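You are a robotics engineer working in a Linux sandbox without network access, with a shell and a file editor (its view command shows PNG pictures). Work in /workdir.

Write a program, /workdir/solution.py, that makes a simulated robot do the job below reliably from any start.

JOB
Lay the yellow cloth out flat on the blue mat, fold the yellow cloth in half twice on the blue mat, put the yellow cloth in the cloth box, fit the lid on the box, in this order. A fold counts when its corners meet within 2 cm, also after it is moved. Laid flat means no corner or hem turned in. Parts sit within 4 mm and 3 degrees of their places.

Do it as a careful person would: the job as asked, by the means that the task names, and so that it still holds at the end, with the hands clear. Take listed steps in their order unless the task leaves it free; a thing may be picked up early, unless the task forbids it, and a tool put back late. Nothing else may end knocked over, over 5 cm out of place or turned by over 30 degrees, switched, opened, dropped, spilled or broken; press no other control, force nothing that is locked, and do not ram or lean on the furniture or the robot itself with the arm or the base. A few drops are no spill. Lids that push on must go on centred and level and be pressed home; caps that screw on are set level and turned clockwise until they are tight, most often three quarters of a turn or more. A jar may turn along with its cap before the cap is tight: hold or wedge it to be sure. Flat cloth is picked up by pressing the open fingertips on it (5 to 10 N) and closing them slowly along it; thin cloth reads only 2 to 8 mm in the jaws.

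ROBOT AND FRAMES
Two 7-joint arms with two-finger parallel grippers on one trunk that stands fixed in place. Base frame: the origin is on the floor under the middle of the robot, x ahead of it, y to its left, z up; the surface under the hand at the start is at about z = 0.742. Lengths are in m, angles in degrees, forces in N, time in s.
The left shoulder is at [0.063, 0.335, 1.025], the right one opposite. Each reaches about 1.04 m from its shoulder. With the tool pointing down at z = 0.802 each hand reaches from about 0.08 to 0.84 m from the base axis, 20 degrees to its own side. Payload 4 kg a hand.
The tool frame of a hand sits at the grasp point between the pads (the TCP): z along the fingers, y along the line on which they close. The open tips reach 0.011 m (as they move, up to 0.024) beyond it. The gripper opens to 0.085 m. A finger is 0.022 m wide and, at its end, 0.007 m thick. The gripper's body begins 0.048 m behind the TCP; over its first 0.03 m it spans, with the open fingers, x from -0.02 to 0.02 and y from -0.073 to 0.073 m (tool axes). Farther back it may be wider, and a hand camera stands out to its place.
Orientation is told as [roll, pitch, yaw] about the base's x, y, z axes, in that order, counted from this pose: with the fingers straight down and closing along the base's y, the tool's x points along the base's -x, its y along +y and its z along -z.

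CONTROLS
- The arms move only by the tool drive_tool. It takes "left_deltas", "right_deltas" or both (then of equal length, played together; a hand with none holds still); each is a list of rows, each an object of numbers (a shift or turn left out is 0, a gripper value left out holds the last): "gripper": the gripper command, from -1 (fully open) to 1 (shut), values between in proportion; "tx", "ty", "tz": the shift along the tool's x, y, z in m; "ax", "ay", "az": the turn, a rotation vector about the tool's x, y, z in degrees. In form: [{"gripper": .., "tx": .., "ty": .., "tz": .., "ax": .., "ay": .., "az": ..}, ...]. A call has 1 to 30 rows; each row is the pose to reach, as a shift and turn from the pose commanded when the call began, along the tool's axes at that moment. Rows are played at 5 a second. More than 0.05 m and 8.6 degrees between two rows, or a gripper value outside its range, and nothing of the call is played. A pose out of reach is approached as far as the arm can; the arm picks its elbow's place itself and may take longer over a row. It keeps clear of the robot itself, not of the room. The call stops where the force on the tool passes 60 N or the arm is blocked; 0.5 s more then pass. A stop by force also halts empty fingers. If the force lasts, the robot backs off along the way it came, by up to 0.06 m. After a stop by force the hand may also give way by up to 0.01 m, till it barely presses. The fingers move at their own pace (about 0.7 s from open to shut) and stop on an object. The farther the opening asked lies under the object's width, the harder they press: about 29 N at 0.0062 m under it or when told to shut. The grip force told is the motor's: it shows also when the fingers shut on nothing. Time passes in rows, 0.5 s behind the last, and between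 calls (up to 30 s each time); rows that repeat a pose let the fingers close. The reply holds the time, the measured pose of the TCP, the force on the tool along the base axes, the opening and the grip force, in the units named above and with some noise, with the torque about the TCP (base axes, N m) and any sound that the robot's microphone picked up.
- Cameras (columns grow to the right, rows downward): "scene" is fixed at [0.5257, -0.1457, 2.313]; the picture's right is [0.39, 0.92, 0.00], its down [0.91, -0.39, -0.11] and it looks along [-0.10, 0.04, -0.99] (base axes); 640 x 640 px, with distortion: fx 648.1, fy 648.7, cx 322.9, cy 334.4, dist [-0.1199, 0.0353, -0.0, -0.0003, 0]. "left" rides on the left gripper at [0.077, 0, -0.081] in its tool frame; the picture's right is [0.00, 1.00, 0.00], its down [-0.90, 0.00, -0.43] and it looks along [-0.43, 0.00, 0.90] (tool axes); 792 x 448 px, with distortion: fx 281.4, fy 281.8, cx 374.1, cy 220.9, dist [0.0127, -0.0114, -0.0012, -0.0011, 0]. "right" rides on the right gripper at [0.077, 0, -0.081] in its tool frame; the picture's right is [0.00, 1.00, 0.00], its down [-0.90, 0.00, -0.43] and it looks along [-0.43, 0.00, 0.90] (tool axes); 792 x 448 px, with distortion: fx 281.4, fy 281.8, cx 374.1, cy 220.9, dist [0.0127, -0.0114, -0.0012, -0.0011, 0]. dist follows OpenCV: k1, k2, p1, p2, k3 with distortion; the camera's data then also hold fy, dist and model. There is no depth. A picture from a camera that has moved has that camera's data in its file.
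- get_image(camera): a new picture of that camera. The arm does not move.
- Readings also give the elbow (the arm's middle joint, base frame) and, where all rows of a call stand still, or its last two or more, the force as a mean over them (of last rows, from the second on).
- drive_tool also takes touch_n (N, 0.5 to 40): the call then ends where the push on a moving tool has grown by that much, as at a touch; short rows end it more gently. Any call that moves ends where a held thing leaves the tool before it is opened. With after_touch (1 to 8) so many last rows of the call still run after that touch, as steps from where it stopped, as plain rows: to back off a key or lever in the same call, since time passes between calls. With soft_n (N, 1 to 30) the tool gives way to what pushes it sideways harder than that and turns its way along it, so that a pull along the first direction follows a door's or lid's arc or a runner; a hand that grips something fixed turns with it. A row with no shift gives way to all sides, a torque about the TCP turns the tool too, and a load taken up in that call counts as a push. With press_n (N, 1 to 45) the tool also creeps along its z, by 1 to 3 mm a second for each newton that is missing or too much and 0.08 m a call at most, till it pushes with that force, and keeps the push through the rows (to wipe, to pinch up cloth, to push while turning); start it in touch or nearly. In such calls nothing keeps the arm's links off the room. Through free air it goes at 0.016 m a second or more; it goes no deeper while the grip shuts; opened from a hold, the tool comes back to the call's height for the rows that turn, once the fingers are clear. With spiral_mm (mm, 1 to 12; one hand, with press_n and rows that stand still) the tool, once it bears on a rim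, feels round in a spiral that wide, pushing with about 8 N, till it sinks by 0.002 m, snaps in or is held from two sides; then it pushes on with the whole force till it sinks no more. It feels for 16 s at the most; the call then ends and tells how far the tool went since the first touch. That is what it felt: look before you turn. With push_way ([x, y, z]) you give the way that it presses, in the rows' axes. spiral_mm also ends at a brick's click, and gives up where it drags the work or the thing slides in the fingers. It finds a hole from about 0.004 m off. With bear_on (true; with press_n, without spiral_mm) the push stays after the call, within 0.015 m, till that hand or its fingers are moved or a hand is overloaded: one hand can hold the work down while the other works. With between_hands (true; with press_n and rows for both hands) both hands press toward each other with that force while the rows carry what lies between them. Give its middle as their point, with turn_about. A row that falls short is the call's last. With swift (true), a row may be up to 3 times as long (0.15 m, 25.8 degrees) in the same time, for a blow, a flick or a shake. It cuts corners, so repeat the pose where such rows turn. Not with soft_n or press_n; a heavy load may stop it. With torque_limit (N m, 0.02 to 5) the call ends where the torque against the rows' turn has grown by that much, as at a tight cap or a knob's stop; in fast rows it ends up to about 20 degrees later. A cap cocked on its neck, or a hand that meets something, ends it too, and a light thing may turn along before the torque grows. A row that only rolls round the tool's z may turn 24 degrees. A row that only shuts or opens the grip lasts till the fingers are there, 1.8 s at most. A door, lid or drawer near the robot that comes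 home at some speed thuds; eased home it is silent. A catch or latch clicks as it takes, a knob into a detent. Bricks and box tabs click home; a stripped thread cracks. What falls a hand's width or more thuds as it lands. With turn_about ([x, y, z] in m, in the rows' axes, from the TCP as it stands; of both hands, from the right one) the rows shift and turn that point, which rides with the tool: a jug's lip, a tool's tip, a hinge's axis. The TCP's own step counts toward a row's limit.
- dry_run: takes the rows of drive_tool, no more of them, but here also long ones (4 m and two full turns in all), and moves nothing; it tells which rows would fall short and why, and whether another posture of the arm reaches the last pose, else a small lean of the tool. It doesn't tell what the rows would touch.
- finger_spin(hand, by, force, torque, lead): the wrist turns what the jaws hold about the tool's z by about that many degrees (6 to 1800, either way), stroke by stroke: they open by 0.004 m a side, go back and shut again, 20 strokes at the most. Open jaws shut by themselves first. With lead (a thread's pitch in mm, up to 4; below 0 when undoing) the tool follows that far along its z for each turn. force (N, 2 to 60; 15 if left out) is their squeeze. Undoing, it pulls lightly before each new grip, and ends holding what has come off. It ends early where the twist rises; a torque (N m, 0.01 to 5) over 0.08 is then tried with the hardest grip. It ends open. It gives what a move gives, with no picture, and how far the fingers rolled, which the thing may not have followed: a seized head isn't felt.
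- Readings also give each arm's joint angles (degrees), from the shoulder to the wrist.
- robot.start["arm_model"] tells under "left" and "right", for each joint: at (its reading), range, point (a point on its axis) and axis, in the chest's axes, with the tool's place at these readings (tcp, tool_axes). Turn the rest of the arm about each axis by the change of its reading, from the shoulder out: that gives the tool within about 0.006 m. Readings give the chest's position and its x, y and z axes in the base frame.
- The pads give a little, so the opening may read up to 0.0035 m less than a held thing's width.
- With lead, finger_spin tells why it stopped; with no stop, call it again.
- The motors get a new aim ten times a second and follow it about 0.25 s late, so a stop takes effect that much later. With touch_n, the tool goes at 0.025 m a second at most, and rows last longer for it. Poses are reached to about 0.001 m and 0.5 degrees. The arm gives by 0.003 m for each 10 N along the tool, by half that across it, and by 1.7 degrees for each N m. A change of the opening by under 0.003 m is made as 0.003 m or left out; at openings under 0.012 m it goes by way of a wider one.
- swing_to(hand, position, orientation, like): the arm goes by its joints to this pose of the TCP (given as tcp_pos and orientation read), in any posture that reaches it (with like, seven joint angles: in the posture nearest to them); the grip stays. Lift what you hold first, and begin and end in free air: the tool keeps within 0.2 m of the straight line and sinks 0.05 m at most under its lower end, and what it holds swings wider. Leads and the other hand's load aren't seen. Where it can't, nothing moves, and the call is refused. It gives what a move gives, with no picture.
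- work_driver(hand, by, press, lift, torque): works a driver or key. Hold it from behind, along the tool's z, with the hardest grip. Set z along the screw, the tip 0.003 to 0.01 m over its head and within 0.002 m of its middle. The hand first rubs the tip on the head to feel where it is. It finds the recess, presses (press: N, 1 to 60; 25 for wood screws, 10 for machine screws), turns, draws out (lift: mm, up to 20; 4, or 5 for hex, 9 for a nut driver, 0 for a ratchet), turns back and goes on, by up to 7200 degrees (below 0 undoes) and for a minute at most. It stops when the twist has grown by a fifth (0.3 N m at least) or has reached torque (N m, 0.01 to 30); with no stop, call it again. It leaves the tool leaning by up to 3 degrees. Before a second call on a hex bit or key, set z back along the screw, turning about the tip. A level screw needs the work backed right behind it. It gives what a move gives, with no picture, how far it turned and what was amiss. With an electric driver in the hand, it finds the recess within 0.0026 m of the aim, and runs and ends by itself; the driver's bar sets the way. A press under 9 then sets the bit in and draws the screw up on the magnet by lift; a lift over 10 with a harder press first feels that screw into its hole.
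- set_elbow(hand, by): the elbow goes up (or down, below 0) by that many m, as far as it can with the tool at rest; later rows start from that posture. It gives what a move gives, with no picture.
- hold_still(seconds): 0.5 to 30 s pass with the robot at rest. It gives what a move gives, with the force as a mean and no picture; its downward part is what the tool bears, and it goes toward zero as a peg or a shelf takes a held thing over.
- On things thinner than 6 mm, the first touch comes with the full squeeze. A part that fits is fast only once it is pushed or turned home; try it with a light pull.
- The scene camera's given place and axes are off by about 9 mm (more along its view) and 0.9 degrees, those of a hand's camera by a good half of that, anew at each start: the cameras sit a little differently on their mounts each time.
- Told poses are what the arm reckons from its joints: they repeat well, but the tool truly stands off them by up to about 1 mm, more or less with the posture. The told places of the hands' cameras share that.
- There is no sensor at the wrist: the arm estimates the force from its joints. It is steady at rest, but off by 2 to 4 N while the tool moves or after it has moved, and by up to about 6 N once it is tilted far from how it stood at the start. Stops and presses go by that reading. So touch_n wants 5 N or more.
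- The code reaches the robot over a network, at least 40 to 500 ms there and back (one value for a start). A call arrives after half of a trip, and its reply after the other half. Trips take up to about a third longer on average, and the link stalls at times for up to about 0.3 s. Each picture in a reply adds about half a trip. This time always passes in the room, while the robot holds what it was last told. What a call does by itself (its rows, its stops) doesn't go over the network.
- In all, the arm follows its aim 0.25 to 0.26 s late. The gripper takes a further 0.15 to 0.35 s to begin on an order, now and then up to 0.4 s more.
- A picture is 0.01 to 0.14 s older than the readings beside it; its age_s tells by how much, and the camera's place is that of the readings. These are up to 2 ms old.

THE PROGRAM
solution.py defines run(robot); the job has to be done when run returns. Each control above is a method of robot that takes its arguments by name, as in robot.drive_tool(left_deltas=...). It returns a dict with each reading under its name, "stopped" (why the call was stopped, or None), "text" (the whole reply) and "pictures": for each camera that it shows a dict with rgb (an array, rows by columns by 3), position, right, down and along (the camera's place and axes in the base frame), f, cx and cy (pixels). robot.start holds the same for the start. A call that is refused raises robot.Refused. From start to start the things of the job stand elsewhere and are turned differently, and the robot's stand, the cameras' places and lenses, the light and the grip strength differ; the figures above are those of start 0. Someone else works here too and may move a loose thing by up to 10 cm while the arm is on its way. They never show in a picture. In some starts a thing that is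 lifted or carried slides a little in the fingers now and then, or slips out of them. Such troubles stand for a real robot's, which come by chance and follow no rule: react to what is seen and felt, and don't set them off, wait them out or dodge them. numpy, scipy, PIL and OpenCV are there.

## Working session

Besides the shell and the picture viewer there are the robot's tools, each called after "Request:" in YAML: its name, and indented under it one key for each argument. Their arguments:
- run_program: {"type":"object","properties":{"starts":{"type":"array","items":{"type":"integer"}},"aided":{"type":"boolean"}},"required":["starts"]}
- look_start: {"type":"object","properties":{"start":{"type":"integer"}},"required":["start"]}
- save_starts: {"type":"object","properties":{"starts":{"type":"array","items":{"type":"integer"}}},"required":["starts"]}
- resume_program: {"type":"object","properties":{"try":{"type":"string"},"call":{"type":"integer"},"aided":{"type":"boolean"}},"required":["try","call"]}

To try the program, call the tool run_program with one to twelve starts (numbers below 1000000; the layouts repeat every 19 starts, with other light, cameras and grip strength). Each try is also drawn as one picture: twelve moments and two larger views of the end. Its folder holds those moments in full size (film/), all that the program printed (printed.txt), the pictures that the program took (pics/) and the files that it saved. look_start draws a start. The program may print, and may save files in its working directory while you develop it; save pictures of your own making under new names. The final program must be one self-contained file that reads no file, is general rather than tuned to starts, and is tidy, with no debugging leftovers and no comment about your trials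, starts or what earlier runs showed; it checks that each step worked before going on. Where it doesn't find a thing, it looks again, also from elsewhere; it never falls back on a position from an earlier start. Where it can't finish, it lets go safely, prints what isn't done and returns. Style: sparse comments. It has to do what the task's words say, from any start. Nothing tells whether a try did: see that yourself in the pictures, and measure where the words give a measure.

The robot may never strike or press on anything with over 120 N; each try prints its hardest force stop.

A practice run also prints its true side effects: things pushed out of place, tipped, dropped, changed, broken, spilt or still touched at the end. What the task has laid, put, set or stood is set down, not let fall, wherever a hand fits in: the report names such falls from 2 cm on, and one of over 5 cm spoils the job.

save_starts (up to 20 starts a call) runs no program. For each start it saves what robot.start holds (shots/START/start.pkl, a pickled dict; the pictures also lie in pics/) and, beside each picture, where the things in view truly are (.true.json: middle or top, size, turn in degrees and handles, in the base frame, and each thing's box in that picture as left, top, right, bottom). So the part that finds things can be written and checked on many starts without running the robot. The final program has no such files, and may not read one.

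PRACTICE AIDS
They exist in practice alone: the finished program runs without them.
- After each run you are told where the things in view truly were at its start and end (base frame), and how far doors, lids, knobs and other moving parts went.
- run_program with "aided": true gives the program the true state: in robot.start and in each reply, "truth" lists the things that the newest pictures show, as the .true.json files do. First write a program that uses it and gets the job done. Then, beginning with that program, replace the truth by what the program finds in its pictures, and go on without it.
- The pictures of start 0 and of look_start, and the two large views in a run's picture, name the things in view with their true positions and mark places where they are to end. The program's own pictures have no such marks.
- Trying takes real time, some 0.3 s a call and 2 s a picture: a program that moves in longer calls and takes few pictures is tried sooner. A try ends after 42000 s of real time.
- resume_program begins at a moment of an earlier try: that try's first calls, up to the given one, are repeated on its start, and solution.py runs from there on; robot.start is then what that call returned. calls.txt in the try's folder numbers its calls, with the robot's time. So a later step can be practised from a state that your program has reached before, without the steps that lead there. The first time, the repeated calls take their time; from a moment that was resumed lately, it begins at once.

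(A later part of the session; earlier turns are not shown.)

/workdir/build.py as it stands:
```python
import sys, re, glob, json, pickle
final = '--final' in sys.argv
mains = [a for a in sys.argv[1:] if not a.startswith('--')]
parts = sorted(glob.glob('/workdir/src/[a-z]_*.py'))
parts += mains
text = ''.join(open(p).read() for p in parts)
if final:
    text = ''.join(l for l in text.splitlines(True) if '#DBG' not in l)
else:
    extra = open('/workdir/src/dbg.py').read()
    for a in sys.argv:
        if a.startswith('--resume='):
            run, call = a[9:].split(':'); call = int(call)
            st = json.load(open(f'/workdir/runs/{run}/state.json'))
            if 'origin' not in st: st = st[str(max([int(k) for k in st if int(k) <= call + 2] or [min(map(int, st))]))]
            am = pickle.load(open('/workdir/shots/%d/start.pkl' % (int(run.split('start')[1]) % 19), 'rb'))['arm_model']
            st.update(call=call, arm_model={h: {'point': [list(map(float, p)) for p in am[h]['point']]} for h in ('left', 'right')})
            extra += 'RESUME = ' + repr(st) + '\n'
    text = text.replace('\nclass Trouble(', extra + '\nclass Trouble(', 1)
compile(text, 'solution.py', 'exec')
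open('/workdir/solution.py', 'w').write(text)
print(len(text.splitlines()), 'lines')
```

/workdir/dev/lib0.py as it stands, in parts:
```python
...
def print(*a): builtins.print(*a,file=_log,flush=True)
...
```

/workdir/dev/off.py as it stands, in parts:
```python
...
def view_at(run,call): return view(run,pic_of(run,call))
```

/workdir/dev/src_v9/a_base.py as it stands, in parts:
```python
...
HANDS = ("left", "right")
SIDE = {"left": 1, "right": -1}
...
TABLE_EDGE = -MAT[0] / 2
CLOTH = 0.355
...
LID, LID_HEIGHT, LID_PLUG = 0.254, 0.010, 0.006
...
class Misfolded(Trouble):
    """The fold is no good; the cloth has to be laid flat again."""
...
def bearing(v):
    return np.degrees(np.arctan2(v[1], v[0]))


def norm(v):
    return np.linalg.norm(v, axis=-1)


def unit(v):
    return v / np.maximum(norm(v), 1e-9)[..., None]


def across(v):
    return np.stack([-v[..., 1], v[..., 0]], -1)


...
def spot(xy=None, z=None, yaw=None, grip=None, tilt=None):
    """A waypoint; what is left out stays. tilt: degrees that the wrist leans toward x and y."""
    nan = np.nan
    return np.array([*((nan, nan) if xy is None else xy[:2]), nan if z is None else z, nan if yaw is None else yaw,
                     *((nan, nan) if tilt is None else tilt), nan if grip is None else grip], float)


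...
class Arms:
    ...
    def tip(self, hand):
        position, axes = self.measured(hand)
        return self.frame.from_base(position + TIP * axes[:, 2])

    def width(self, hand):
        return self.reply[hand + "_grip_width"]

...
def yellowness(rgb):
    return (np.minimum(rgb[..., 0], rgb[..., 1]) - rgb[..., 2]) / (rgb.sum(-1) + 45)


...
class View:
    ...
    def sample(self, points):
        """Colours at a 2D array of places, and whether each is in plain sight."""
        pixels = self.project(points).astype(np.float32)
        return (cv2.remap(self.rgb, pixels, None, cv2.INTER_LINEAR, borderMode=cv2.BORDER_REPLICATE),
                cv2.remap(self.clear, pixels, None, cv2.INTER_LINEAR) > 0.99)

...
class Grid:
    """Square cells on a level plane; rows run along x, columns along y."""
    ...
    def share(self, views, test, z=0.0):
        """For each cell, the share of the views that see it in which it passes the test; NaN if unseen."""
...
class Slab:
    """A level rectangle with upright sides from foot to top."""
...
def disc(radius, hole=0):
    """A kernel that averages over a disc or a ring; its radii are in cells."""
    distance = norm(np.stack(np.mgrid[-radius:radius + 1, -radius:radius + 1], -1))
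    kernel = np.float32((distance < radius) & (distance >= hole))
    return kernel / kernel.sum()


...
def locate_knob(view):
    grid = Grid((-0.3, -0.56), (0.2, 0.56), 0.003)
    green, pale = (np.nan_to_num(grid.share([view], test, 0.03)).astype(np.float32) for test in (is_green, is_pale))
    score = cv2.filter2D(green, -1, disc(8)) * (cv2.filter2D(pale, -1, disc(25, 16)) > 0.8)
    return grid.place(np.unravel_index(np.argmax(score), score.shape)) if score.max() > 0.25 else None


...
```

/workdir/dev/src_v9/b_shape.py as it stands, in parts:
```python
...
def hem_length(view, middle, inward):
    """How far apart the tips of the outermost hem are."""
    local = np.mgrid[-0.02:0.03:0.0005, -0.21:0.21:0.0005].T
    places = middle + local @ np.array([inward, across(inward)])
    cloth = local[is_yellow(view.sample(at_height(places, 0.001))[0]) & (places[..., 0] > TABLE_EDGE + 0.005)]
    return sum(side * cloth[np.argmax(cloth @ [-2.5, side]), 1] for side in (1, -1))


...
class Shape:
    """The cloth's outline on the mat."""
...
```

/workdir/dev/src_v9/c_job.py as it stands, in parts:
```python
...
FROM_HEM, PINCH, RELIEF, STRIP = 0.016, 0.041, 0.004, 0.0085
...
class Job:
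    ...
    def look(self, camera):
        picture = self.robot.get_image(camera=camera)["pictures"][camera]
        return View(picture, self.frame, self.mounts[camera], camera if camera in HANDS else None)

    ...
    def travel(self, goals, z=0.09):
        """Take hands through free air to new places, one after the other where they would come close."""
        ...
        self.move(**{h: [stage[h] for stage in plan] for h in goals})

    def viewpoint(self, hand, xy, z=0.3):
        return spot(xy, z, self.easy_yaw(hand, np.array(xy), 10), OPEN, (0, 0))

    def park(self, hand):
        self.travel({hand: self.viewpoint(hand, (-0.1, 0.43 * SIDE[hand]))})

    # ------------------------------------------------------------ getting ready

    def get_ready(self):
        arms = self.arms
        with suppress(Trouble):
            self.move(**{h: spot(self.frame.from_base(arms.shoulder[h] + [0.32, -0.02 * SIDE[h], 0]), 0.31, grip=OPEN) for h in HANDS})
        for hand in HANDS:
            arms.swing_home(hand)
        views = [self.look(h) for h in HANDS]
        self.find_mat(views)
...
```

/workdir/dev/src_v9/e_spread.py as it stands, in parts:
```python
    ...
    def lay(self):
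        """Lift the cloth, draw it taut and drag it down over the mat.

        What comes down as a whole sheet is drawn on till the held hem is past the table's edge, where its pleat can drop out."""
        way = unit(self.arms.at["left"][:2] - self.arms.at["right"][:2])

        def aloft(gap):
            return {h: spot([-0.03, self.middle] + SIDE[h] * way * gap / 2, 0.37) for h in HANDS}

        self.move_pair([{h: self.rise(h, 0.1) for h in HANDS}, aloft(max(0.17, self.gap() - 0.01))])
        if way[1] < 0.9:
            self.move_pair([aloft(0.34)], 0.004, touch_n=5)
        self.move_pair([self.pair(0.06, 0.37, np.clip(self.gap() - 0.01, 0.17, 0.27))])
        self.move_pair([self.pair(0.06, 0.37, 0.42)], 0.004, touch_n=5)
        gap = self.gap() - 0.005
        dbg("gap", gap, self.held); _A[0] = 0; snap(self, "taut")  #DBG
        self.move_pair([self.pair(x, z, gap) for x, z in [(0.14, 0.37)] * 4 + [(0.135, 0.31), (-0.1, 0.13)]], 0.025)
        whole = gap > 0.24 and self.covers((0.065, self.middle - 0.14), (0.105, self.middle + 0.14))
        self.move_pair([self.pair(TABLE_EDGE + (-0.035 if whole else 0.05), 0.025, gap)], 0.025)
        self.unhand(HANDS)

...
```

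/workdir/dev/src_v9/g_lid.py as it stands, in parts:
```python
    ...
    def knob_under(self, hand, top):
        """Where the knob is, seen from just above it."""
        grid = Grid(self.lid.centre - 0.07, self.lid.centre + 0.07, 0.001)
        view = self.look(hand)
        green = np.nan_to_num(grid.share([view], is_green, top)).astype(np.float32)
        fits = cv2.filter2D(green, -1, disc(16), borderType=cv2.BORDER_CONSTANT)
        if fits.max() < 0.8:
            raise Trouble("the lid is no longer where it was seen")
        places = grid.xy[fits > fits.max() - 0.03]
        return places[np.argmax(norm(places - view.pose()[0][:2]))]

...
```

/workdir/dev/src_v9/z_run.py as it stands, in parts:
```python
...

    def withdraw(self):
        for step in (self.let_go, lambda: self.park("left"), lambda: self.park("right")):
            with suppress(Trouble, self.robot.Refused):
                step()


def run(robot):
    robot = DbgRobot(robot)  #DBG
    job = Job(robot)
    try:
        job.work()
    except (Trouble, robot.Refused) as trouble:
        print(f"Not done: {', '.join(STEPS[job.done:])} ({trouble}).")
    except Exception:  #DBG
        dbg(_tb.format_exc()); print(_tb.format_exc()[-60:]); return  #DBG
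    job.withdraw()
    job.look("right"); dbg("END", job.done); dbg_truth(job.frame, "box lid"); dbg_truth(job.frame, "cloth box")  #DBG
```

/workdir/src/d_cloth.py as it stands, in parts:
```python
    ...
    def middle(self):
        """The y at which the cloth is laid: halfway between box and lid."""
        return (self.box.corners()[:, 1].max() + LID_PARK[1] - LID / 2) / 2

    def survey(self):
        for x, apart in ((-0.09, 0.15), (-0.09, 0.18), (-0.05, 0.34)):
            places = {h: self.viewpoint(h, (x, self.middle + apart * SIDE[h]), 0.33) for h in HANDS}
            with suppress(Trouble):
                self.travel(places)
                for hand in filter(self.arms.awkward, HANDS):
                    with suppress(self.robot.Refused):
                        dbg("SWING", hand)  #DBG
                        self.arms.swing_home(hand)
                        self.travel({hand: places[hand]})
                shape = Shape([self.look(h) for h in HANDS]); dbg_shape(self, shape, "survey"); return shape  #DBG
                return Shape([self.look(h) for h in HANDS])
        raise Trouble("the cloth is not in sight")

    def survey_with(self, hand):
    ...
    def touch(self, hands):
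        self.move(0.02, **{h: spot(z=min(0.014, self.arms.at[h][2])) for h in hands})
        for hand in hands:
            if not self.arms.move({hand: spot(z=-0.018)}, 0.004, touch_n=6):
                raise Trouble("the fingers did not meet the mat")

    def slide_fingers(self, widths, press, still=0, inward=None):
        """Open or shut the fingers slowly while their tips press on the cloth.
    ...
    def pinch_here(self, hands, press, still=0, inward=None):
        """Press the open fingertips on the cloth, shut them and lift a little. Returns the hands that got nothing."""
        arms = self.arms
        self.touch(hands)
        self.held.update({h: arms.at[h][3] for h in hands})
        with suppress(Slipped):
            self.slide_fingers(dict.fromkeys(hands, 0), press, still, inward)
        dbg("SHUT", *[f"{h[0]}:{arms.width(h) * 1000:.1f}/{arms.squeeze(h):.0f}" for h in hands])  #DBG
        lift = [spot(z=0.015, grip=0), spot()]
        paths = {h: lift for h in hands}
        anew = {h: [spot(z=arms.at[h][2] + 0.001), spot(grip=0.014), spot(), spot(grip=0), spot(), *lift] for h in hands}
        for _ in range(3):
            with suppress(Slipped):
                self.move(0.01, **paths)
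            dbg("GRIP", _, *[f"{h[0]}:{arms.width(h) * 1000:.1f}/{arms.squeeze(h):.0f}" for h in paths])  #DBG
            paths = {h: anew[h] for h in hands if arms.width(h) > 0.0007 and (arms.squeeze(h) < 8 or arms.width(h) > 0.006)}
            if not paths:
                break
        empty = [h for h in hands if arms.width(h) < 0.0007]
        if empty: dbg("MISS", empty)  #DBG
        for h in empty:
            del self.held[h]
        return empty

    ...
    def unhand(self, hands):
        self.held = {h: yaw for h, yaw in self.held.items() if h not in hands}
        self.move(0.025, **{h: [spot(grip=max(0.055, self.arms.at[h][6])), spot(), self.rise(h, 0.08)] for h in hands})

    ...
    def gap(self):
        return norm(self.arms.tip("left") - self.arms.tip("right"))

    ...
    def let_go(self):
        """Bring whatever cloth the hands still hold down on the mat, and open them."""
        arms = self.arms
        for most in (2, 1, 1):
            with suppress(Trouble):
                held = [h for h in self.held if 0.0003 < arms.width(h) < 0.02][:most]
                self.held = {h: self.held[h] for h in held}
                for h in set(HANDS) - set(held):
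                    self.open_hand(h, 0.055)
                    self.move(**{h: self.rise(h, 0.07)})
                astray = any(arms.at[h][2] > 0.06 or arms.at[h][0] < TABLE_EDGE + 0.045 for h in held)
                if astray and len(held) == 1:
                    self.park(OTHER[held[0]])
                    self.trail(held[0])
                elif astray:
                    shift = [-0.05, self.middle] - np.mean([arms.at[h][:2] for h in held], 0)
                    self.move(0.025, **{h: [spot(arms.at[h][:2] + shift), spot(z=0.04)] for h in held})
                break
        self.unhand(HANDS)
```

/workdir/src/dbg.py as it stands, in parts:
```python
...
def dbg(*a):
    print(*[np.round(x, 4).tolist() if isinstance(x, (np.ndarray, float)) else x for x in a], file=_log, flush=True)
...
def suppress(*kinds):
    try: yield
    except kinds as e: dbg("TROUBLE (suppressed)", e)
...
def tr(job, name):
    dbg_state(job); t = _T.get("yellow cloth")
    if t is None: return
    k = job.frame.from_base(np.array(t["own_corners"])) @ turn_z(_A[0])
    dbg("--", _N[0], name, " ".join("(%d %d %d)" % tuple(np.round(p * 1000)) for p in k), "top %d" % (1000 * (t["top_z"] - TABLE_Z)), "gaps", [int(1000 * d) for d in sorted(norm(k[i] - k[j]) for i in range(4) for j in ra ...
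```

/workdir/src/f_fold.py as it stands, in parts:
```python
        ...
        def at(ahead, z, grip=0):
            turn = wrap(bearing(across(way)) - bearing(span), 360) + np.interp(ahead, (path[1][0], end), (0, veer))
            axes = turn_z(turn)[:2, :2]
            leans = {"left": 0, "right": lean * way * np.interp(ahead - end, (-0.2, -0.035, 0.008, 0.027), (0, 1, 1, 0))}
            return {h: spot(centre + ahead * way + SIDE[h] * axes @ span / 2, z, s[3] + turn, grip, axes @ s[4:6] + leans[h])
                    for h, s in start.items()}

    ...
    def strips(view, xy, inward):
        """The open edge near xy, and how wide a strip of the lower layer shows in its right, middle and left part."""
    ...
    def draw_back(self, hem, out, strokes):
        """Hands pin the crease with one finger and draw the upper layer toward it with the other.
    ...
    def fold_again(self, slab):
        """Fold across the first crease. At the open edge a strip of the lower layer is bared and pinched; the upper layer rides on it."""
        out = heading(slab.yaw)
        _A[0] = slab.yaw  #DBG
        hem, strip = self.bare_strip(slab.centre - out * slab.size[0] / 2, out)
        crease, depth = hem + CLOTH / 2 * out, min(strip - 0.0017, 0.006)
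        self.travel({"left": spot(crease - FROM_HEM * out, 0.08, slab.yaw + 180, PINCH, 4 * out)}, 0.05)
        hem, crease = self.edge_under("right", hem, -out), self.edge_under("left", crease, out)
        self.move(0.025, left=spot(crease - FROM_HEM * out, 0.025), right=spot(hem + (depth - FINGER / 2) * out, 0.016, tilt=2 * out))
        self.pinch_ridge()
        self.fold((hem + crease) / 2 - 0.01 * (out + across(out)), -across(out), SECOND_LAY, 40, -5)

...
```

View /tmp/a.png

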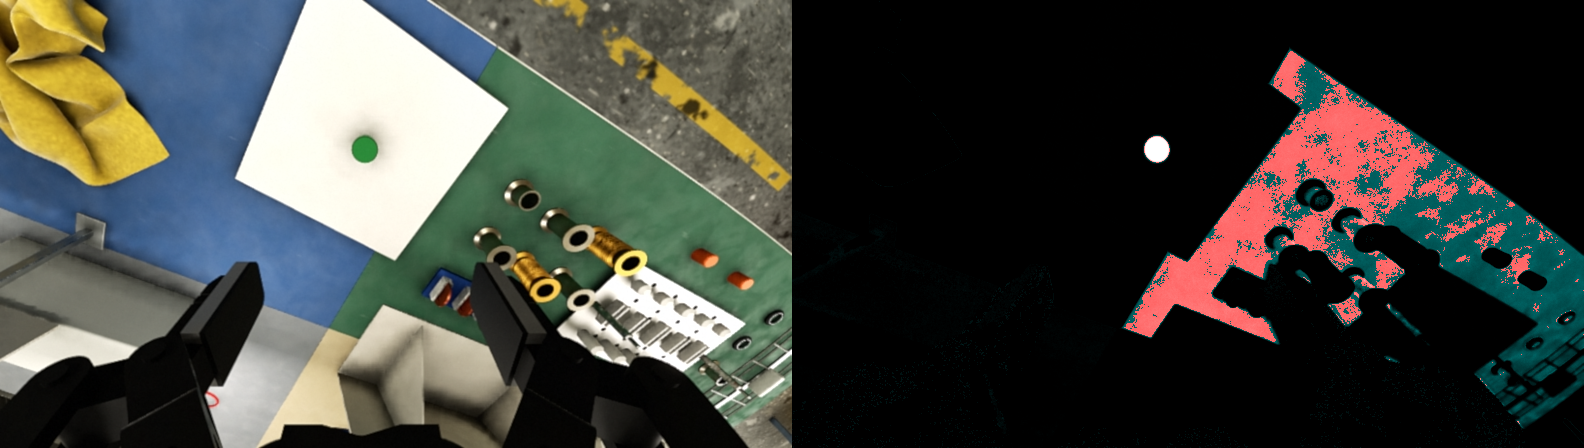

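```bash
cd /workdir && cat dev/f2t.py; python3 dev/f2t.py 089; for s in 70 71 69; do echo == $s; sed -n '/STEP the first fold/,/STEP put/p' runs/097_start$s/log.txt | grep -E "^-- |STRIP|STROKES|HEMLEN|edge" | cut -c1-150; done
```

```text
# f2t.py RUN: one line per second fold; corners as Ua La Ub relative to Lb
import sys,glob,numpy as np,re
P=lambda l:np.array([[int(x) for x in m.split()] for m in re.findall(r'\((-?\d+ -?\d+ -?\d+)\)',l)])
gap=lambda k:max(np.linalg.norm(a-b) for a in k for b in k)
for d in sorted(sum((glob.glob(f'/workdir/runs/{r}_*') for r in sys.argv[1:]),[])):
    for part in open(d+'/log.txt').read().split('STEP the second fold')[1:]:
        part=re.split(r'STEP (packed|open|edge|hem)',part)[0]; S={}
        for m in re.finditer(r'^-- (\d+) (\w+) (.*)',part,re.M): S.setdefault(m[2],[]).append((m[1],P(m[3])))
        if 'down' not in S: continue
        k0,k=S['drag'][0][1],S['pinch'][0][1]; o=np.argsort(k[:,1]); mv=S['drag'][-1][1][:,0]*1.01-k0[:,0]
        (La,Ua),(Lb,Ub)=sorted(o[:2],key=lambda i:mv[i]),sorted(o[2:],key=lambda i:mv[i])
        stack=lambda k,ax:''.join('(%3d %3d)'%tuple((k[i]-k[Lb])[ax]) for i in (Ua,La,Ub))
        kd=S['drag'][-1][1]
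        print('%s:%s'%(d.split('start')[1],S['pinch'][0][0]),*re.findall(r'lean (\d+)',part),'y%3d%4d'%((kd[Ua]-kd[La])[1],(kd[Ub]-kd[Lb])[1]),'in%3d%4d'%((k[La]-kd[La])[1],(k[Lb]-kd[Lb])[1]),' '.join(re.findall(r'([lr]:\S+?)/',' '.join(re.findall(r'GRIP \d (.*)',part.split(' up ')[0])))[-3:]),'hang xz',stack(S['hang'][0][1],[0,2]),'down',stack(S['down'][0][1],[0,1]),*['G%d'%gap(k) for _,k in S['down']+S.get('top',[])])
40:206 y  1  -6 in 16 -17 l:1.6 r:1.6 hang xz ( 13  -1)(  8  -3)(  7   3) down ( 18  -6)( 16   1)(  7  -4) G19 G19 G25
41:229 y  8   3 in 18 -14 l:1.5 r:1.5 hang xz ( 17   5)( -7   0)( 13  -1) down ( 20  -7)( -3  -5)( 11   2) G23 G23 G22
42:137 y -3  -1 in 16 -17 l:2.0 r:1.6 hang xz ( 11  -2)( -3  -4)( 11  -1) down ( 13  -1)(  4   3)( 10   3) G14 G15 G19 G19
42:321 y -6 -12 in 32 -34 r:0.0 r:0.0 r:2.0 hang xz ( -6   5)(  2   3)( -1  26) down (  1  -6)( 21  -4)(  4 -21) G24 G22
43:425 y 11   8 in 20 -12 l:1.9 r:1.6 hang xz (  1  20)( -8   3)( 17  -3) down ( 10 -36)(  1  -2)( 19   7) G44 G43
44:190 y  4   0 in 19 -15 r:1.9 l:1.9 r:1.5 hang xz (  5   1)( -6  -2)(-11  -5) down (  3  -1)(  1   1)(-11   3) G14 G14 G12
45:158 y  5   0 in 17 -16 l:1.7 r:1.7 hang xz ( 16   5)(  1  -1)(  9   2) down ( 29 -21)( 11  -1)(  7   1) G35 G34 G13
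46:169 y  2  -1 in 18 -21 r:1.6 l:2.4 r:1.2 hang xz ( 37 -35)( 25 -38)(  5  -2) down ( 31  22)( 28  33)(  2   5) G43
47:235 y -6 -13 in 12 -22 l:2.0 r:1.5 hang xz ( 17   0)(  9  -1)( 14   9) down ( 18  -5)( 12   1)( 12  -5) G18 G17 G23 G23
48:148 y  0  -4 in 17 -15 l:1.6 r:1.6 hang xz ( 17   2)(  3  -2)( 12  14) down ( 17  -8)(  9   1)(  9  -8) G18 G19 G11
49:148 y  1   3 in 18 -13 l:1.5 r:1.5 hang xz (  7   2)( -7   1)(  4   1) down (  8  -7)(  2  -3)(  4   1) G10 G10 G6
50:147 y  2   1 in 15 -16 l:2.0 r:1.6 hang xz (  9   3)(  0   1)(  9  -1) down ( 17  -4)(  7  -2)(  8   3) G17 G18 G28
50:404 y  1  -2 in 17 -15 l:2.0 r:2.0 hang xz (  9   3)( -5   2)( -1   4) down (  9  -6)(  2  -2)(  0  -2) G11 G12 G63 G63
51:443 y  5  -3 in 18 -16 l:1.4 r:2.2 hang xz ( 10   6)( -3   1)( 10   3) down ( 15  -6)(  4  -4)(  7  -2) G16
== 70
edge left [0.001, 0.175, -0.179]
edge right [0.001, 0.177, -0.179]
-- 177 pinch (119 221 1) (115 -135 1) (-210 -136 1) (-204 216 4) top 29 gaps []
-- 178 up (53 218 19) (-109 -95 22) (-111 -100 23) (43 213 23) top 198 gaps [5, 11]
-- 179 hang (-181 242 24) (-192 -109 26) (-191 -115 28) (-188 234 28) top 202 gaps [6, 11]
-- 180 down (-112 244 4) (-112 -114 1) (-112 -116 1) (-110 235 6) top 25 gaps [1, 9]
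STRIP [5, 2, 2] [0.0, 0.0, 0.0] ............................4.
-- 186 drag (-109 243 4) (-108 -115 1) (-109 -116 1) (-108 234 6) top 7 gaps [1, 9]
STROKES {'l': 9.2, 'r': 9.2}
STRIP [4, 2, 1] [5.5, 4.3, 7.5] 7666665554455444456887688789b8
-- 193 drag (-108 243 4) (-107 -115 1) (-99 -117 1) (-101 232 5) top 11 gaps [8, 12]
STROKES {'l': 3.9, 'r': 5.9}
STRIP [3, 0, -1] [10.5, 8.0, 9.5] ccbbbb9988898788889aa99aaa9bd9
-- 200 drag (-108 243 4) (-106 -115 5) (-93 -118 1) (-99 231 6) top 14 gaps [13, 14]
HEMLEN 367
edge right [0.0004, 0.1825, -0.1798]
edge left [-0.0027, 0.1798, -0.1832]
-- 210 pinch (-110 225 4) (-108 -100 5) (-95 -104 1) (-100 214 6) top 38 gaps [14, 14]
-- 211 up (-114 81 22) (-101 36 23) (-90 45 22) (-102 85 38) top 202 gaps [47, 50]
-- 212 hang (-113 237 27) (-100 195 28) (-90 202 27) (-102 240 43) top 207 gaps [44, 46]
-- 213 down (-96 112 5) (-85 112 1) (-85 101 1) (-88 97 10) top 30 gaps [18, 18]
-- 220 top (-95 108 5) (-82 109 1) (-83 98 1) (-87 93 10) top 18 gaps [18, 19]
-- 228 top (-94 109 5) (-82 109 1) (-83 97 1) (-86 102 8) top 20 gaps [13, 17]
== 71
edge left [0.0003, 0.1772, -0.177]
edge right [-0.002, 0.179, -0.1752]
-- 181 pinch (-206 -137 3) (117 -136 1) (118 221 1) (-203 216 1) top 31 gaps []
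-- 182 up (-86 -116 24) (-75 -118 24) (28 223 24) (23 215 28) top 199 gaps [10, 12]
-- 183 hang (-182 -117 29) (-176 -116 28) (-180 240 29) (-182 231 33) top 203 gaps [6, 9]
-- 184 down (-113 -117 5) (-106 -116 1) (-106 243 1) (-113 234 1) top 28 gaps [7, 11]
STRIP [6, 3, 8] [0.0, 0.0, 0.0] ..............................
-- 190 drag (-112 -117 5) (-105 -116 1) (-105 243 1) (-110 234 1) top 18 gaps [7, 10]
STROKES {'l': 9.2, 'r': 9.2}
STRIP [9, 6, 8] [3.5, 2.5, 2.8] 54333444443.333332.2.233233466
-- 197 drag (-100 -117 5) (-105 -116 1) (-104 243 1) (-101 233 2) top 13 gaps [7, 10]
STROKES {'l': 7.1, 'r': 6.3}
STRIP [2, -1, 1] [8.8, 7.8, 8.3] baa9.9888a998888888878a8889acb
-- 204 drag (-95 -118 7) (-105 -116 2) (-104 243 1) (-95 231 2) top 15 gaps [12, 14]
HEMLEN 358
edge right [0.0008, 0.1838, -0.182]
edge left [-0.0041, 0.1767, -0.1775]
-- 215 pinch (-99 -103 6) (-109 -99 3) (-108 222 1) (-99 211 2) top 33 gaps [11, 13]
-- 216 up (-95 55 27) (-100 66 21) (-114 71 21) (-96 72 32) top 202 gaps [21, 25]
-- 217 hang (-93 205 31) (-99 216 26) (-113 230 26) (-85 229 30) top 207 gaps [27, 32]
-- 218 down (-81 97 1) (-78 109 1) (-95 109 1) (-71 105 4) top 30 gaps [18, 24]
-- 226 top (-79 93 1) (-77 104 1) (-93 106 1) (-70 100 4) top 25 gaps [18, 24]
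-- 234 top (-79 93 1) (-77 104 1) (-93 105 1) (-84 98 3) top 18 gaps [16, 18]
== 69
edge left [-0.001, 0.178, -0.182]
edge right [0.001, 0.178, -0.178]
-- 147 pinch (116 -139 1) (-208 -134 1) (-203 221 8) (120 216 3) top 29 gaps []
-- 148 up (-94 -100 25) (-97 -98 22) (72 211 23) (84 201 22) top 198 gaps [5, 15]
-- 149 hang (-158 -111 29) (-165 -110 26) (-181 240 28) (-168 240 27) top 203 gaps [7, 12]
-- 150 down (-96 -113 1) (-103 -113 1) (-105 241 11) (-103 240 3) top 25 gaps [7, 8]
STRIP [5, 2, 6] [0.0, 0.0, 0.0] ..............................
-- 156 drag (-95 -112 1) (-102 -111 1) (-97 243 11) (-95 241 3) top 16 gaps [7, 8]
STROKES {'l': 9.2, 'r': 9.2}
STRIP [5, 5, 10] [6.8, 4.0, 2.8] 9a9876.766.4444445544.34333222
-- 164 drag (-94 -111 1) (-90 -110 2) (-89 239 13) (-90 242 5) top 13 gaps [4, 8]
STROKES {'l': 7.2, 'r': 3.6}
STRIP [0, 0, 4] [9.0, 8.0, 8.0] abba998999.8778889898888889999
-- 171 drag (-94 -111 1) (-89 -109 2) (-82 241 13) (-90 242 5) top 15 gaps [5, 11]
HEMLEN 358
edge right [0.0002, 0.178, -0.1826]
edge left [-0.0045, 0.1799, -0.1847]
-- 181 pinch (-98 -93 1) (-93 -91 2) (-81 228 12) (-89 229 5) top 35 gaps [5, 10]
-- 182 up (-88 64 21) (-78 60 21) (-84 85 28) (-90 75 22) top 201 gaps [22, 26]
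-- 183 hang (-86 223 26) (-77 217 26) (-85 246 34) (-90 233 28) top 206 gaps [23, 30]
-- 184 down (-69 114 1) (-61 112 1) (-78 110 13) (-82 113 4) top 32 gaps [20, 21]
-- 191 top (-68 108 1) (-60 105 1) (-77 102 14) (-81 107 5) top 23 gaps [21, 21]
```

```bash
cd /workdir && for v in dev/src_v*; do echo "== $v"; grep -h -A9 "def draw_back" $v/f_fold.py | grep -E "travel|def " | cut -c1-200; done; grep -l "0.1435\|draw_back" dev/x*.py; grep -h -E "^STRIP|STROKES" runs/097_start{68,73,74,76,77,78}/log.txt | cut -c1-90
```

```text
== dev/src_v1
== dev/src_v2
== dev/src_v3
== dev/src_v4
== dev/src_v5
    def draw_back(self, creases, out, stroke):
        self.travel({h: spot(xy - 0.042 * out, 0.05, bearing(out) + 90 * SIDE[h], 0.055, (0, 0)) for h, xy in creases.items()}, 0.05)
    def fold_again(self, slab):
== dev/src_v6
    def draw_back(self, creases, out, stroke):
        self.travel({h: spot(xy - 0.042 * out, 0.05, bearing(out) + 90 * SIDE[h], 0.055, (0, 0)) for h, xy in creases.items()}, 0.05)
    def fold_again(self, slab):
== dev/src_v7
    def draw_back(self, creases, out, stroke):
        self.travel({h: spot(xy - 0.042 * out, 0.05, bearing(out) + 90 * SIDE[h], 0.055, (0, 0)) for h, xy in creases.items()}, 0.05)
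    def fold_again(self, slab):
== dev/src_v8
    def draw_back(self, hem, out, strokes):
        self.travel({h: spot(hem + 0.1435 * out + 0.118 * SIDE[h] * across(out), 0.05, bearing(out) + 90 * SIDE[h], 0.034, (0, 0)) for h in HANDS}, 0.05)
    def bare_strip(self, hem, out):
== dev/src_v9
    def draw_back(self, hem, out, strokes):
        self.travel({h: spot(hem + 0.1435 * out + 0.118 * SIDE[h] * across(out), 0.05, bearing(out) + 90 * SIDE[h], 0.034, (0, 0)) for h in HANDS}, 0.05)
    def bare_strip(self, hem, out):
STRIP [7, 3, 4] [0.0, 0.0, 0.0] ..............................
STROKES {'l': 9.2, 'r': 9.2}
STRIP [8, 8, 11] [3.8, 2.3, 2.0] 564435433.222..33343333222....
STROKES {'l': 7.8, 'r': 6.1}
STRIP [0, 0, 2] [10.3, 8.5, 9.0] cdbaabbaa9998999aaaa9.a99aaa98
STRIP [5, 2, 3] [0.0, 0.0, 0.0] ..............................
STROKES {'l': 9.2, 'r': 9.2}
STRIP [8, 6, 3] [3.0, 3.5, 5.0] 34.333334344444444565455565566
STROKES {'l': 4.7, 'r': 6.7}
STRIP [4, 1, -2] [9.0, 8.5, 9.8] aaa999999999999989abaa99aaaaaa
STRIP [5, 2, 5] [0.0, 0.0, 0.0] ..............................
STROKES {'l': 9.2, 'r': 9.2}
STRIP [3, 1, 3] [5.8, 5.0, 6.0] 777666666655555666656666776556
STROKES {'l': 4.1, 'r': 4.3}
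STRIP [2, 0, 2] [9.8, 8.3, 8.5] cbbba.a999889888999999999b9888
STRIP [3, 2, 3] [0.0, 0.0, 3.3] ...............222..2333444443
STROKES {'l': 7.6, 'r': 10.8}
STRIP [1, -1, 1] [10.0, 9.0, 9.0] aaabdba8aaba9999999999a999ab99
STRIP [3, 1, 2] [0.0, 0.0, 0.0] ..............................
STROKES {'l': 9.2, 'r': 9.2}
STRIP [5, 6, 11] [5.5, 2.0, 0.0] 55655666765544..222222........
STROKES {'l': 10.0, 'r': 4.4}
STRIP [-1, 0, 6] [9.8, 10.0, 11.3] 999aaabbbccaa9aaaabbbbbcccbccb
STRIP [2, 1, 4] [0.0, 0.0, 0.0] ..............................
STROKES {'l': 9.2, 'r': 9.2}
STRIP [2, 6, 12] [4.8, 2.3, 0.0] 666555444443332..23...........
STROKES {'l': 9.3, 'r': 4.6}
STRIP [-4, 0, 7] [8.8, 8.0, 8.3] 999999999998888888999999988767
```

```bash
cd /workdir && python3 - <<'E'
import sys; sys.path.insert(0,'dev'); from ed import *
cut(F, "    def draw_back(", "    def fold_again(", '''    def draw_back(self, hem, out, aside, strokes):
        """Hands pin the crease with one finger and draw the upper layer toward it with the other.

        Between fingers so close together the lower layer does not buckle along."""
        places = {h: spot(hem + 0.1435 * out + aside * SIDE[h] * across(out), 0.05, bearing(out) + 90 * SIDE[h], 0.034, (0, 0)) for h in strokes}
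        self.travel({"right": spot(hem - 0.02 * out), **places}, 0.05)
        self.touch(strokes)
        dbg("STROKES", {h[0]: round(float(s) * 1000, 1) for h, s in strokes.items()})  #DBG
        self.slide_fingers({h: 0.034 - (max(s + 0.0007, 0.0036) if s > 0.0008 else 0) for h, s in strokes.items()}, 0.002, out)

    def bare_strip(self, hem, out):
        """Draw the upper layer back till a strip of the lower one shows, widest in the middle. Returns the open edge and that width."""
        for _ in range(9):
            self.travel({"right": spot(hem + 0.02 * out, 0.05, bearing(out), PINCH, -14 * out), "left": spot()}, 0.05)
            view = self.look("right")
            hem, (right, middle, left) = self.strips(view, hem, out)
            tr(self, "drag")  #DBG
            if max(left, right) < STRIP + 0.003 and (min(left, right) == 0 or abs(left - right) > 0.004):
                wanted = max(0.0045, left, right)
                self.draw_back(hem, out, 0.118, {h: wanted - (s or -0.004 + middle) for h, s in (("left", left), ("right", right))})
            elif middle < STRIP - 0.0017:
                self.draw_back(hem, out, 0, {"left": STRIP - middle})
            elif hem_length(view, hem, out) < CLOTH - 0.0105:
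                raise Misfolded("a corner is tucked under")
            else:
                dbg("HEMLEN %.0f" % (1000 * hem_length(view, hem, out)))  #DBG
                return hem, middle
        raise Misfolded("the lower layer does not show")

''')
sub(F, "(s or -0.004 + middle)", "(s or min(middle - 0.004, 0))")
sub(F, "SECOND_LAY, 40, -5)", "SECOND_LAY, 40, -6)")
# knob
sub(A, '''    grid = Grid((-0.3, -0.56), (0.2, 0.56), 0.003)
''', '''    grid = Grid((-0.36, -0.64), (0.28, 0.64), 0.003)
''')
sub(A, "(cv2.filter2D(pale, -1, disc(25, 16)) > 0.8)", "(cv2.filter2D(pale, -1, disc(25, 16), borderType=cv2.BORDER_CONSTANT) > 0.8)")
sub(G, '''        grid = Grid(self.lid.centre - 0.07, self.lid.centre + 0.07, 0.001)
''', '''        grid = Grid(self.lid.centre - 0.11, self.lid.centre + 0.11, 0.001)
''')
sub(G, "        fits = cv2.filter2D(green, -1, disc(16), borderType=cv2.BORDER_CONSTANT)\n",
 "        alone = (cv2.filter2D(green, -1, disc(55, 40)) < 0.1) & (norm(grid.xy - self.lid.centre) < 0.06)\n        fits = cv2.filter2D(green, -1, disc(16)) * alone\n")
# narrow holds
sub(E, '''        way = unit(self.arms.at["left"][:2] - self.arms.at["right"][:2])
''', '''        way, least = unit(self.arms.at["left"][:2] - self.arms.at["right"][:2]), min(0.17, self.gap())
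''')
sub(E, "aloft(max(0.17, self.gap() - 0.01))", "aloft(max(least, self.gap() - 0.01))")
sub(E, "np.clip(self.gap() - 0.01, 0.17, 0.27)", "np.clip(self.gap() - 0.01, least, 0.27)")
sub(D, '''                break
        self.unhand(HANDS)
''', '''                break
        for _ in range(3):
            with suppress(Trouble):
                return self.unhand(HANDS)
''')
sub(D, '''                return Shape([self.look(h) for h in HANDS])
        raise''', '''                return Shape([self.look(h) for h in HANDS])
            self.stand_clear()
        raise''')
sub(C, '''    # ------------------------------------------------------------ getting ready
''', '''    def stand_clear(self):
        for hand in HANDS:
            with suppress(Trouble):
                self.park(hand)

    # ------------------------------------------------------------ getting ready
''')
cut(Z, "\n    def withdraw(self):", "\n\ndef run(robot):", "")
sub(Z, "    job.withdraw()\n", "    job.let_go()\n    job.stand_clear()\n")
E
tail -28 src/z_run.py; sed -n '/\[109\]/,/#126/p' runs/097_start75/log.txt | cut -c1-200
```

```text
                dbg("TROUBLE", _sys.exc_info()[1])  #DBG
                expected += (folds,)
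                self.let_go()
            if folds == 2 and self.cloth_in_box():
                self.done = 4
                return
        raise Trouble("the cloth does not stay folded")

    def work(self):
        self.get_ready()
        self.carry_lid(LID_PARK)
        self.pack_cloth()
        self.fit_lid()
        self.done = 5


def run(robot):
    robot = DbgRobot(robot)  #DBG
    job = Job(robot)
    try:
        job.work()
    except (Trouble, robot.Refused) as trouble:
        print(f"Not done: {', '.join(STEPS[job.done:])} ({trouble}).")
    except Exception:  #DBG
        dbg(_tb.format_exc()); print(_tb.format_exc()[-60:]); return  #DBG
    job.let_go()
    job.stand_clear()
    job.look("right"); dbg("END", job.done); dbg_truth(job.frame, "box lid"); dbg_truth(job.frame, "cloth box")  #DBG
[109] survey cover 0.501 rect 0.281x0.274 yaw -25 misfit 0.079 corners [([0.056, 0.068], -160, 0.92), ([-0.017, -0.098], 146, 0.69), ([-0.208, 0.178], -71, 0.5), ([-0.169, -0.14], 70, 0.47)]
  TRUE cloth [[-0.151, -0.085, 0.023], [-0.189, 0.17, 0.001], [0.061, 0.067, 0.001], [-0.013, -0.096, 0.001]] open 0.5 top 0.040 gaps []
STEP hem 22
[array([-0.1455,  0.158 ]), array([0.0565, 0.068 ])] {'left': Hold(yaw=np.float64(57.56700907787463), tilt=array([0., 0.]), inset=array([ 0.034446  , -0.04234942]), carry=np.float64(-8.417888758007564
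    #110 t=253.6 l [-0.111, 0.1177, 0.0891] err 0.0019 yaw 58 F [0.3, 0.2, 1.7] w 0.0828 0.1 q [-12, 46, -57, 99, 45, 61, 57] 
    #110 t=253.6 r [0.0132, 0.0347, 0.0894] err 0.0013 yaw 15 F [1.0, -0.6, -0.2] w 0.0836 0.1 q [26, 70, -53, 33, 49, 88, 146] 
close left [-0.1455, 0.158] [-0.1455, 0.166] 0.24
close right [0.0565, 0.068] [0.0596, 0.0695] 0.92
    #113 t=256.7 l [-0.1117, 0.1253, 0.0496] err 0.0016 yaw 58 F [-0.5, 2.1, 0.7] w 0.0408 0.1 q [-12, 49, -54, 103, 48, 55, 55] 
    #113 t=256.7 r [0.0162, 0.0364, 0.0494] err 0.0012 yaw 15 F [0.8, 1.1, -0.4] w 0.0408 0.1 q [26, 73, -52, 35, 49, 84, 145] 
    #114 t=258.0 l [-0.1105, 0.1243, 0.0143] err 0.0008 yaw 58 F [0.9, -0.7, 1.0] w 0.0408 0.0 q [-10, 52, -50, 104, 52, 51, 53] 
    #114 t=258.0 r [0.0161, 0.0364, 0.013] err 0.0014 yaw 15 F [0.9, 0.8, 1.0] w 0.0408 0.1 q [25, 75, -51, 37, 50, 81, 144] 
    #115 t=260.1 l [-0.1107, 0.1234, -0.0015] err 0.0165 yaw 58 F [0.0, 1.9, 2.0] w 0.0408 0.1 q [-9, 54, -50, 104, 54, 50, 51] stopped in row 6 (left hand): the force on the tool changed by as much a
    #116 t=262.1 r [0.0163, 0.0368, -0.0012] err 0.0168 yaw 15 F [1.2, 1.0, 2.5] w 0.0408 0.0 q [25, 76, -50, 38, 50, 79, 144] stopped in row 6 (right hand): the force on the tool changed by as much a
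    #117 t=275.8 l [-0.1077, 0.1222, 0.0006] err 0.0040 yaw 58 F [4.5, -1.7, 3.4] w 0.0044 5.0 q [-9, 54, -50, 104, 54, 50, 51] 
    #117 t=275.8 r [0.0152, 0.0387, 0.0008] err 0.0033 yaw 15 F [-4.3, 0.2, 4.1] w 0.0012 0.8 q [25, 76, -50, 38, 50, 79, 144] 
SHUT l:4.4/5 r:1.2/1
    #118 t=277.9 l [-0.1109, 0.125, 0.015] err 0.0016 yaw 58 F [0.3, -0.4, -1.3] w 0.002 33.9 q [-10, 52, -51, 104, 53, 51, 52] 
    #118 t=277.9 r [0.0164, 0.036, 0.0146] err 0.0009 yaw 15 F [-0.6, 0.5, -0.6] w 0.0 27.4 q [25, 75, -50, 38, 49, 80, 144] 
GRIP 0 l:2.0/34 r:0.0/27
MISS ['right']
    #119 t=279.9 r [0.0155, 0.0372, 0.0899] err 0.0002 yaw 15 F [0.3, -0.6, -0.6] w 0.0852 0.1 q [27, 70, -51, 32, 47, 88, 147] 
close right [0.0596, 0.0695] [0.0445, 0.078] 0.95
    #121 t=282.3 r [0.0002, 0.0452, 0.05] err 0.0007 yaw 15 F [-0.8, -0.4, 0.1] w 0.0452 0.0 q [26, 71, -50, 40, 47, 82, 142] 
LEAN 2
    #122 t=283.5 r [0.0004, 0.0455, 0.0145] err 0.0006 yaw 15 F [1.3, -0.3, 0.1] w 0.0452 0.0 q [25, 75, -52, 40, 48, 80, 143] 
    #123 t=285.7 r [0.0011, 0.0452, -0.001] err 0.0170 yaw 15 F [0.7, 1.0, 0.8] w 0.0452 0.3 q [25, 76, -51, 40, 48, 78, 143] stopped in row 6 (right hand): the force on the tool changed by as much as
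    #124 t=290.2 r [-0.0004, 0.048, 0.0008] err 0.0040 yaw 15 F [-1.2, 3.3, 3.4] w 0.0012 34.3 q [25, 76, -51, 39, 48, 79, 143] 
SHUT r:1.2/34
    #125 t=291.6 r [-0.0, 0.046, 0.0149] err 0.0012 yaw 15 F [-1.1, 2.1, -1.5] w 0.0012 33.5 q [25, 75, -51, 39, 48, 80, 144] 
GRIP 0 r:1.2/34
    #126 t=295.1 l [-0.0954, 0.0881, 0.3717] err 0.0044 yaw 58 F [15.4, -8.8, -0.4] w 0.0024 34.0 q [-6, 34, -65, 60, 32, 101, 71] 
```

```bash
cd /workdir && cat > /tmp/y.py <<'E'
import sys; sys.path.insert(0,'/workdir/dev')
from off import *
# largest non-cloth yellow patch in the surveys of each run
for d in sorted(glob.glob('/workdir/runs/09[27]_*')+glob.glob('/workdir/runs/089_*')):
    run=os.path.basename(d); ns=[int(x) for x in re.findall(r'\[(\d+)\] survey ',open(d+'/log.txt').read())]
    if not ns: continue
    n=ns[0]; vs=[view_at(run,n-1),view_at(run,n)]
    g=Grid((TABLE_EDGE - 0.004, -0.56), (0.28, 0.52), 0.002)
    m=(np.nan_to_num(g.share(vs,is_yellow,0.002))>0.99).astype(np.uint8)
    a=sorted([cv2.contourArea(c)*4e-6 for c in cv2.findContours(m,cv2.RETR_EXTERNAL,cv2.CHAIN_APPROX_NONE)[0]]+[0])[::-1]
    c=vs[0].sample(np.array([[[-0.2,0.58,0],[0.3,0.45,0],[-0.22,0.2,0]]]))[0][0]
    print(run[9:],'%.3f %.4f'%tuple(a[:2]),c.astype(int).tolist(),np.round(yellowness(c),2)[:2])
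E
python3 /tmp/y.py
```

```text
40 0.031 0.0000 [[49, 85, 67], [47, 50, 55], [56, 84, 136]] [-0.07 -0.04]
41 0.027 0.0000 [[68, 106, 72], [30, 27, 23], [90, 122, 162]] [-0.01  0.03]
42 0.032 0.0000 [[60, 101, 73], [18, 18, 17], [74, 109, 158]] [-0.05  0.01]
43 0.038 0.0000 [[58, 96, 70], [17, 17, 16], [71, 105, 150]] [-0.04  0.01]
44 0.033 0.0000 [[52, 94, 74], [18, 19, 23], [59, 94, 152]] [-0.08 -0.05]
45 0.033 0.0000 [[42, 81, 68], [26, 29, 35], [47, 79, 135]] [-0.11 -0.07]
46 0.030 0.0000 [[58, 99, 76], [1, 1, 1], [61, 94, 138]] [-0.06  0.  ]
47 0.028 0.0000 [[81, 130, 102], [20, 21, 21], [85, 125, 183]] [-0.06 -0.01]
48 0.036 0.0000 [[47, 79, 59], [18, 17, 16], [51, 77, 117]] [-0.05  0.01]
49 0.030 0.0000 [[50, 91, 75], [12, 15, 17], [53, 84, 140]] [-0.09 -0.05]
50 0.034 0.0000 [[68, 114, 84], [25, 25, 24], [76, 112, 160]] [-0.05  0.01]
51 0.027 0.0000 [[64, 109, 80], [30, 30, 29], [76, 116, 166]] [-0.05  0.  ]
52 0.026 0.0000 [[52, 88, 69], [10, 10, 11], [51, 79, 122]] [-0.07 -0.02]
53 0.035 0.0000 [[59, 100, 73], [20, 20, 19], [67, 101, 145]] [-0.05  0.01]
54 0.037 0.0000 [[61, 101, 75], [15, 14, 14], [68, 99, 145]] [-0.05 -0.  ]
55 0.028 0.0000 [[52, 89, 69], [9, 10, 11], [61, 92, 144]] [-0.07 -0.03]
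56 0.028 0.0000 [[71, 110, 79], [26, 25, 22], [73, 105, 144]] [-0.03  0.02]
57 0.028 0.0000 [[54, 90, 68], [15, 16, 16], [58, 88, 130]] [-0.05 -0.01]
58 0.032 0.0000 [[74, 114, 84], [17, 16, 15], [81, 117, 168]] [-0.03  0.01]
59 0.031 0.0000 [[63, 107, 82], [35, 36, 38], [74, 112, 170]] [-0.07 -0.02]
61 0.031 0.0000 [[67, 104, 76], [17, 18, 16], [69, 101, 142]] [-0.03  0.01]
63 0.033 0.0000 [[73, 116, 87], [24, 23, 22], [81, 118, 170]] [-0.04  0.01]
65 0.031 0.0000 [[65, 113, 79], [146, 153, 148], [79, 119, 164]] [-0.05 -0.  ]
67 0.036 0.0000 [[71, 117, 96], [17, 19, 21], [73, 111, 171]] [-0.08 -0.04]
68 0.030 0.0000 [[69, 107, 76], [22, 21, 18], [80, 111, 154]] [-0.03  0.02]
69 0.033 0.0000 [[62, 103, 82], [25, 25, 27], [66, 99, 154]] [-0.07 -0.01]
70 0.025 0.0000 [[63, 102, 77], [26, 24, 23], [79, 112, 168]] [-0.05  0.  ]
71 0.026 0.0000 [[62, 103, 81], [13, 15, 14], [65, 101, 150]] [-0.06 -0.01]
73 0.037 0.0000 [[60, 101, 72], [19, 20, 18], [69, 101, 147]] [-0.04  0.02]
74 0.029 0.0002 [[53, 87, 60], [11, 10, 8], [62, 92, 130]] [-0.03  0.03]
75 0.028 0.0000 [[62, 100, 74], [16, 16, 15], [68, 98, 144]] [-0.04  0.01]
76 0.029 0.0000 [[62, 102, 79], [17, 19, 19], [63, 94, 142]] [-0.06 -0.02]
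77 0.032 0.0000 [[70, 114, 91], [32, 33, 35], [69, 107, 161]] [-0.06 -0.02]
78 0.032 0.0000 [[66, 107, 79], [16, 14, 13], [72, 105, 151]] [-0.04  0.01]
79 0.026 0.0000 [[60, 93, 65], [20, 17, 16], [67, 94, 130]] [-0.02  0.02]
```

```bash
cd /workdir; cat > dev/knobs.py <<'E'
import sys; sys.path.insert(0,'/workdir/dev')
from off import *
import ast
for d in sorted(sum((glob.glob(f'/workdir/runs/{r}_*') for r in sys.argv[1:]),[])):
    run=os.path.basename(d); n=0; out=[]
    for l in open(d+'/log.txt'):
        m=re.match(r'    #(\d+) t=\S+ \w (\[.*?\])',l)
        if m: n=int(m[1]); tip=np.array(ast.literal_eval(m[2]))
        m=re.match(r'(find )?knob (\[.*\]) ?(\S*)',l)
        if not m: continue
        v=view_at(run,n+1); old=np.array(ast.literal_eval(m[2]))
        if m[1]:
            k=locate_knob(v); out.append('F-' if k is None else 'F%d'%(1000*norm(k-old)))
        else:
            j=Job.__new__(Job); j.lid=Slab(tip[:2],0,LID,0,0); j.look=lambda h:v
            try: out.append('k%d'%(1000*norm(j.knob_under('left',float(m[3]))-old)))
            except Trouble: out.append('k-')
    print(run,*out)
E
python3 dev/knobs.py 097 092; python3 build.py && python3 dev/mock.py 2>&1 | tail -12
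```

```text
092_start52 k0 k0 F2
092_start53 k0 k0 F2 k0 k1 F2 k0 k0 F1 k1 k0 F2 k0 k0 F1
092_start54 k0 k0 F2 k0 k0 F1 k0 k0 F0
092_start55 k1 k0 F2 k1 k0 F1 k0 k0 F0
092_start56 k0 k0 F2 k0 k0 F1 k0 k0 F0
092_start57 k0 k0 F0 k0 k0 F1 k0 k0
092_start58 k0 k0 F0 k0 k0 F2 k0 k0 F1 k1 k0 F1
092_start59 k0 k0 F1
092_start61 k0 k0 F0
092_start63 k0 k0 F1 k0 k0 F1 k0 k0 F0
092_start65 k0 k0 F1
092_start67 k0 k0 F1 k1 k0 F1 k0 k1 F2
097_start68 k0 k0 F1 k0 k0 F1 k0 k0 F1
097_start69 k0 k0 F1 k0 k0 F1 k0 k0 F0
097_start70 k0 k0 F2 k0 k0 F1 k0 k0 F0
097_start71 k0 k1 F2 k0 k0 F1 k0 k0 F1 k0 k0 F2
097_start72 k0 k0 F148 k- k- F- k- k- F- k- k- F- k- k20 F-
097_start73 k0 k0 F1 k0 k0 F1 k0 k0 F0
097_start74 k0 k0 F1 k0 k0 F1 k0 k0 F1
097_start75 k0 k0 F0
097_start76 k0 k0 F1 k0 k0 F1 k0 k0 F1
097_start77 k0 k0 F2 k0 k0 F1 k0 k0 F2
097_start78 k0 k0 F1 k0 k0 F0 k0 k1 F1 k0 k0 F0 k0 k0 F1 k0 k0 F1
097_start79 k0 k0 F2
1639 lines
         ~^^^
  File "/workdir/dev/mock.py", line 46, in <lambda>
    ('f2',sq((-0.03,0.03),20,(0.178,0.35)),lambda j:j.fold_again(j.survey().rectangle())),('stow',sq((-0.03,0.03),20,0.178),lambda j:j.stow(j.survey().rectangle())),('w',sq((0,0),0,0.2),lambda j:j.withdraw())):
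                                                                                                                                                                                                   ^^^^^^^^^^
AttributeError: 'Job' object has no attribute 'withdraw'
spread trouble the cloth does not lie flat 223
spread2 ok 31
fetch ok 9
f1 ok 14
f2 trouble the lower layer does not show 55
stow ok 16
w
```

```bash
cd /workdir && sed -i 's/j.withdraw()/(j.let_go(),j.stand_clear())/' dev/mock.py && cat > /tmp/k.py <<'E'
import sys; sys.path.insert(0,'/workdir/dev')
from off import *
v=view_at('097_start72',44)
grid = Grid((-0.36, -0.64), (0.28, 0.64), 0.003)
g,p=(grid.share([v], test, 0.03) for test in (is_green, is_pale))
im=np.dstack([np.nan_to_num(p,nan=0.4),np.nan_to_num(np.maximum(g,p),nan=0),np.nan_to_num(p,nan=0)])*255
im=cv2.resize(im,None,fx=448/im.shape[0],fy=448/im.shape[0])
cv2.imwrite('/tmp/a.png',np.hstack([v.rgb[...,::-1],im]).astype(np.uint8))
E
python3 /tmp/k.py
```

```text
(no output)
```

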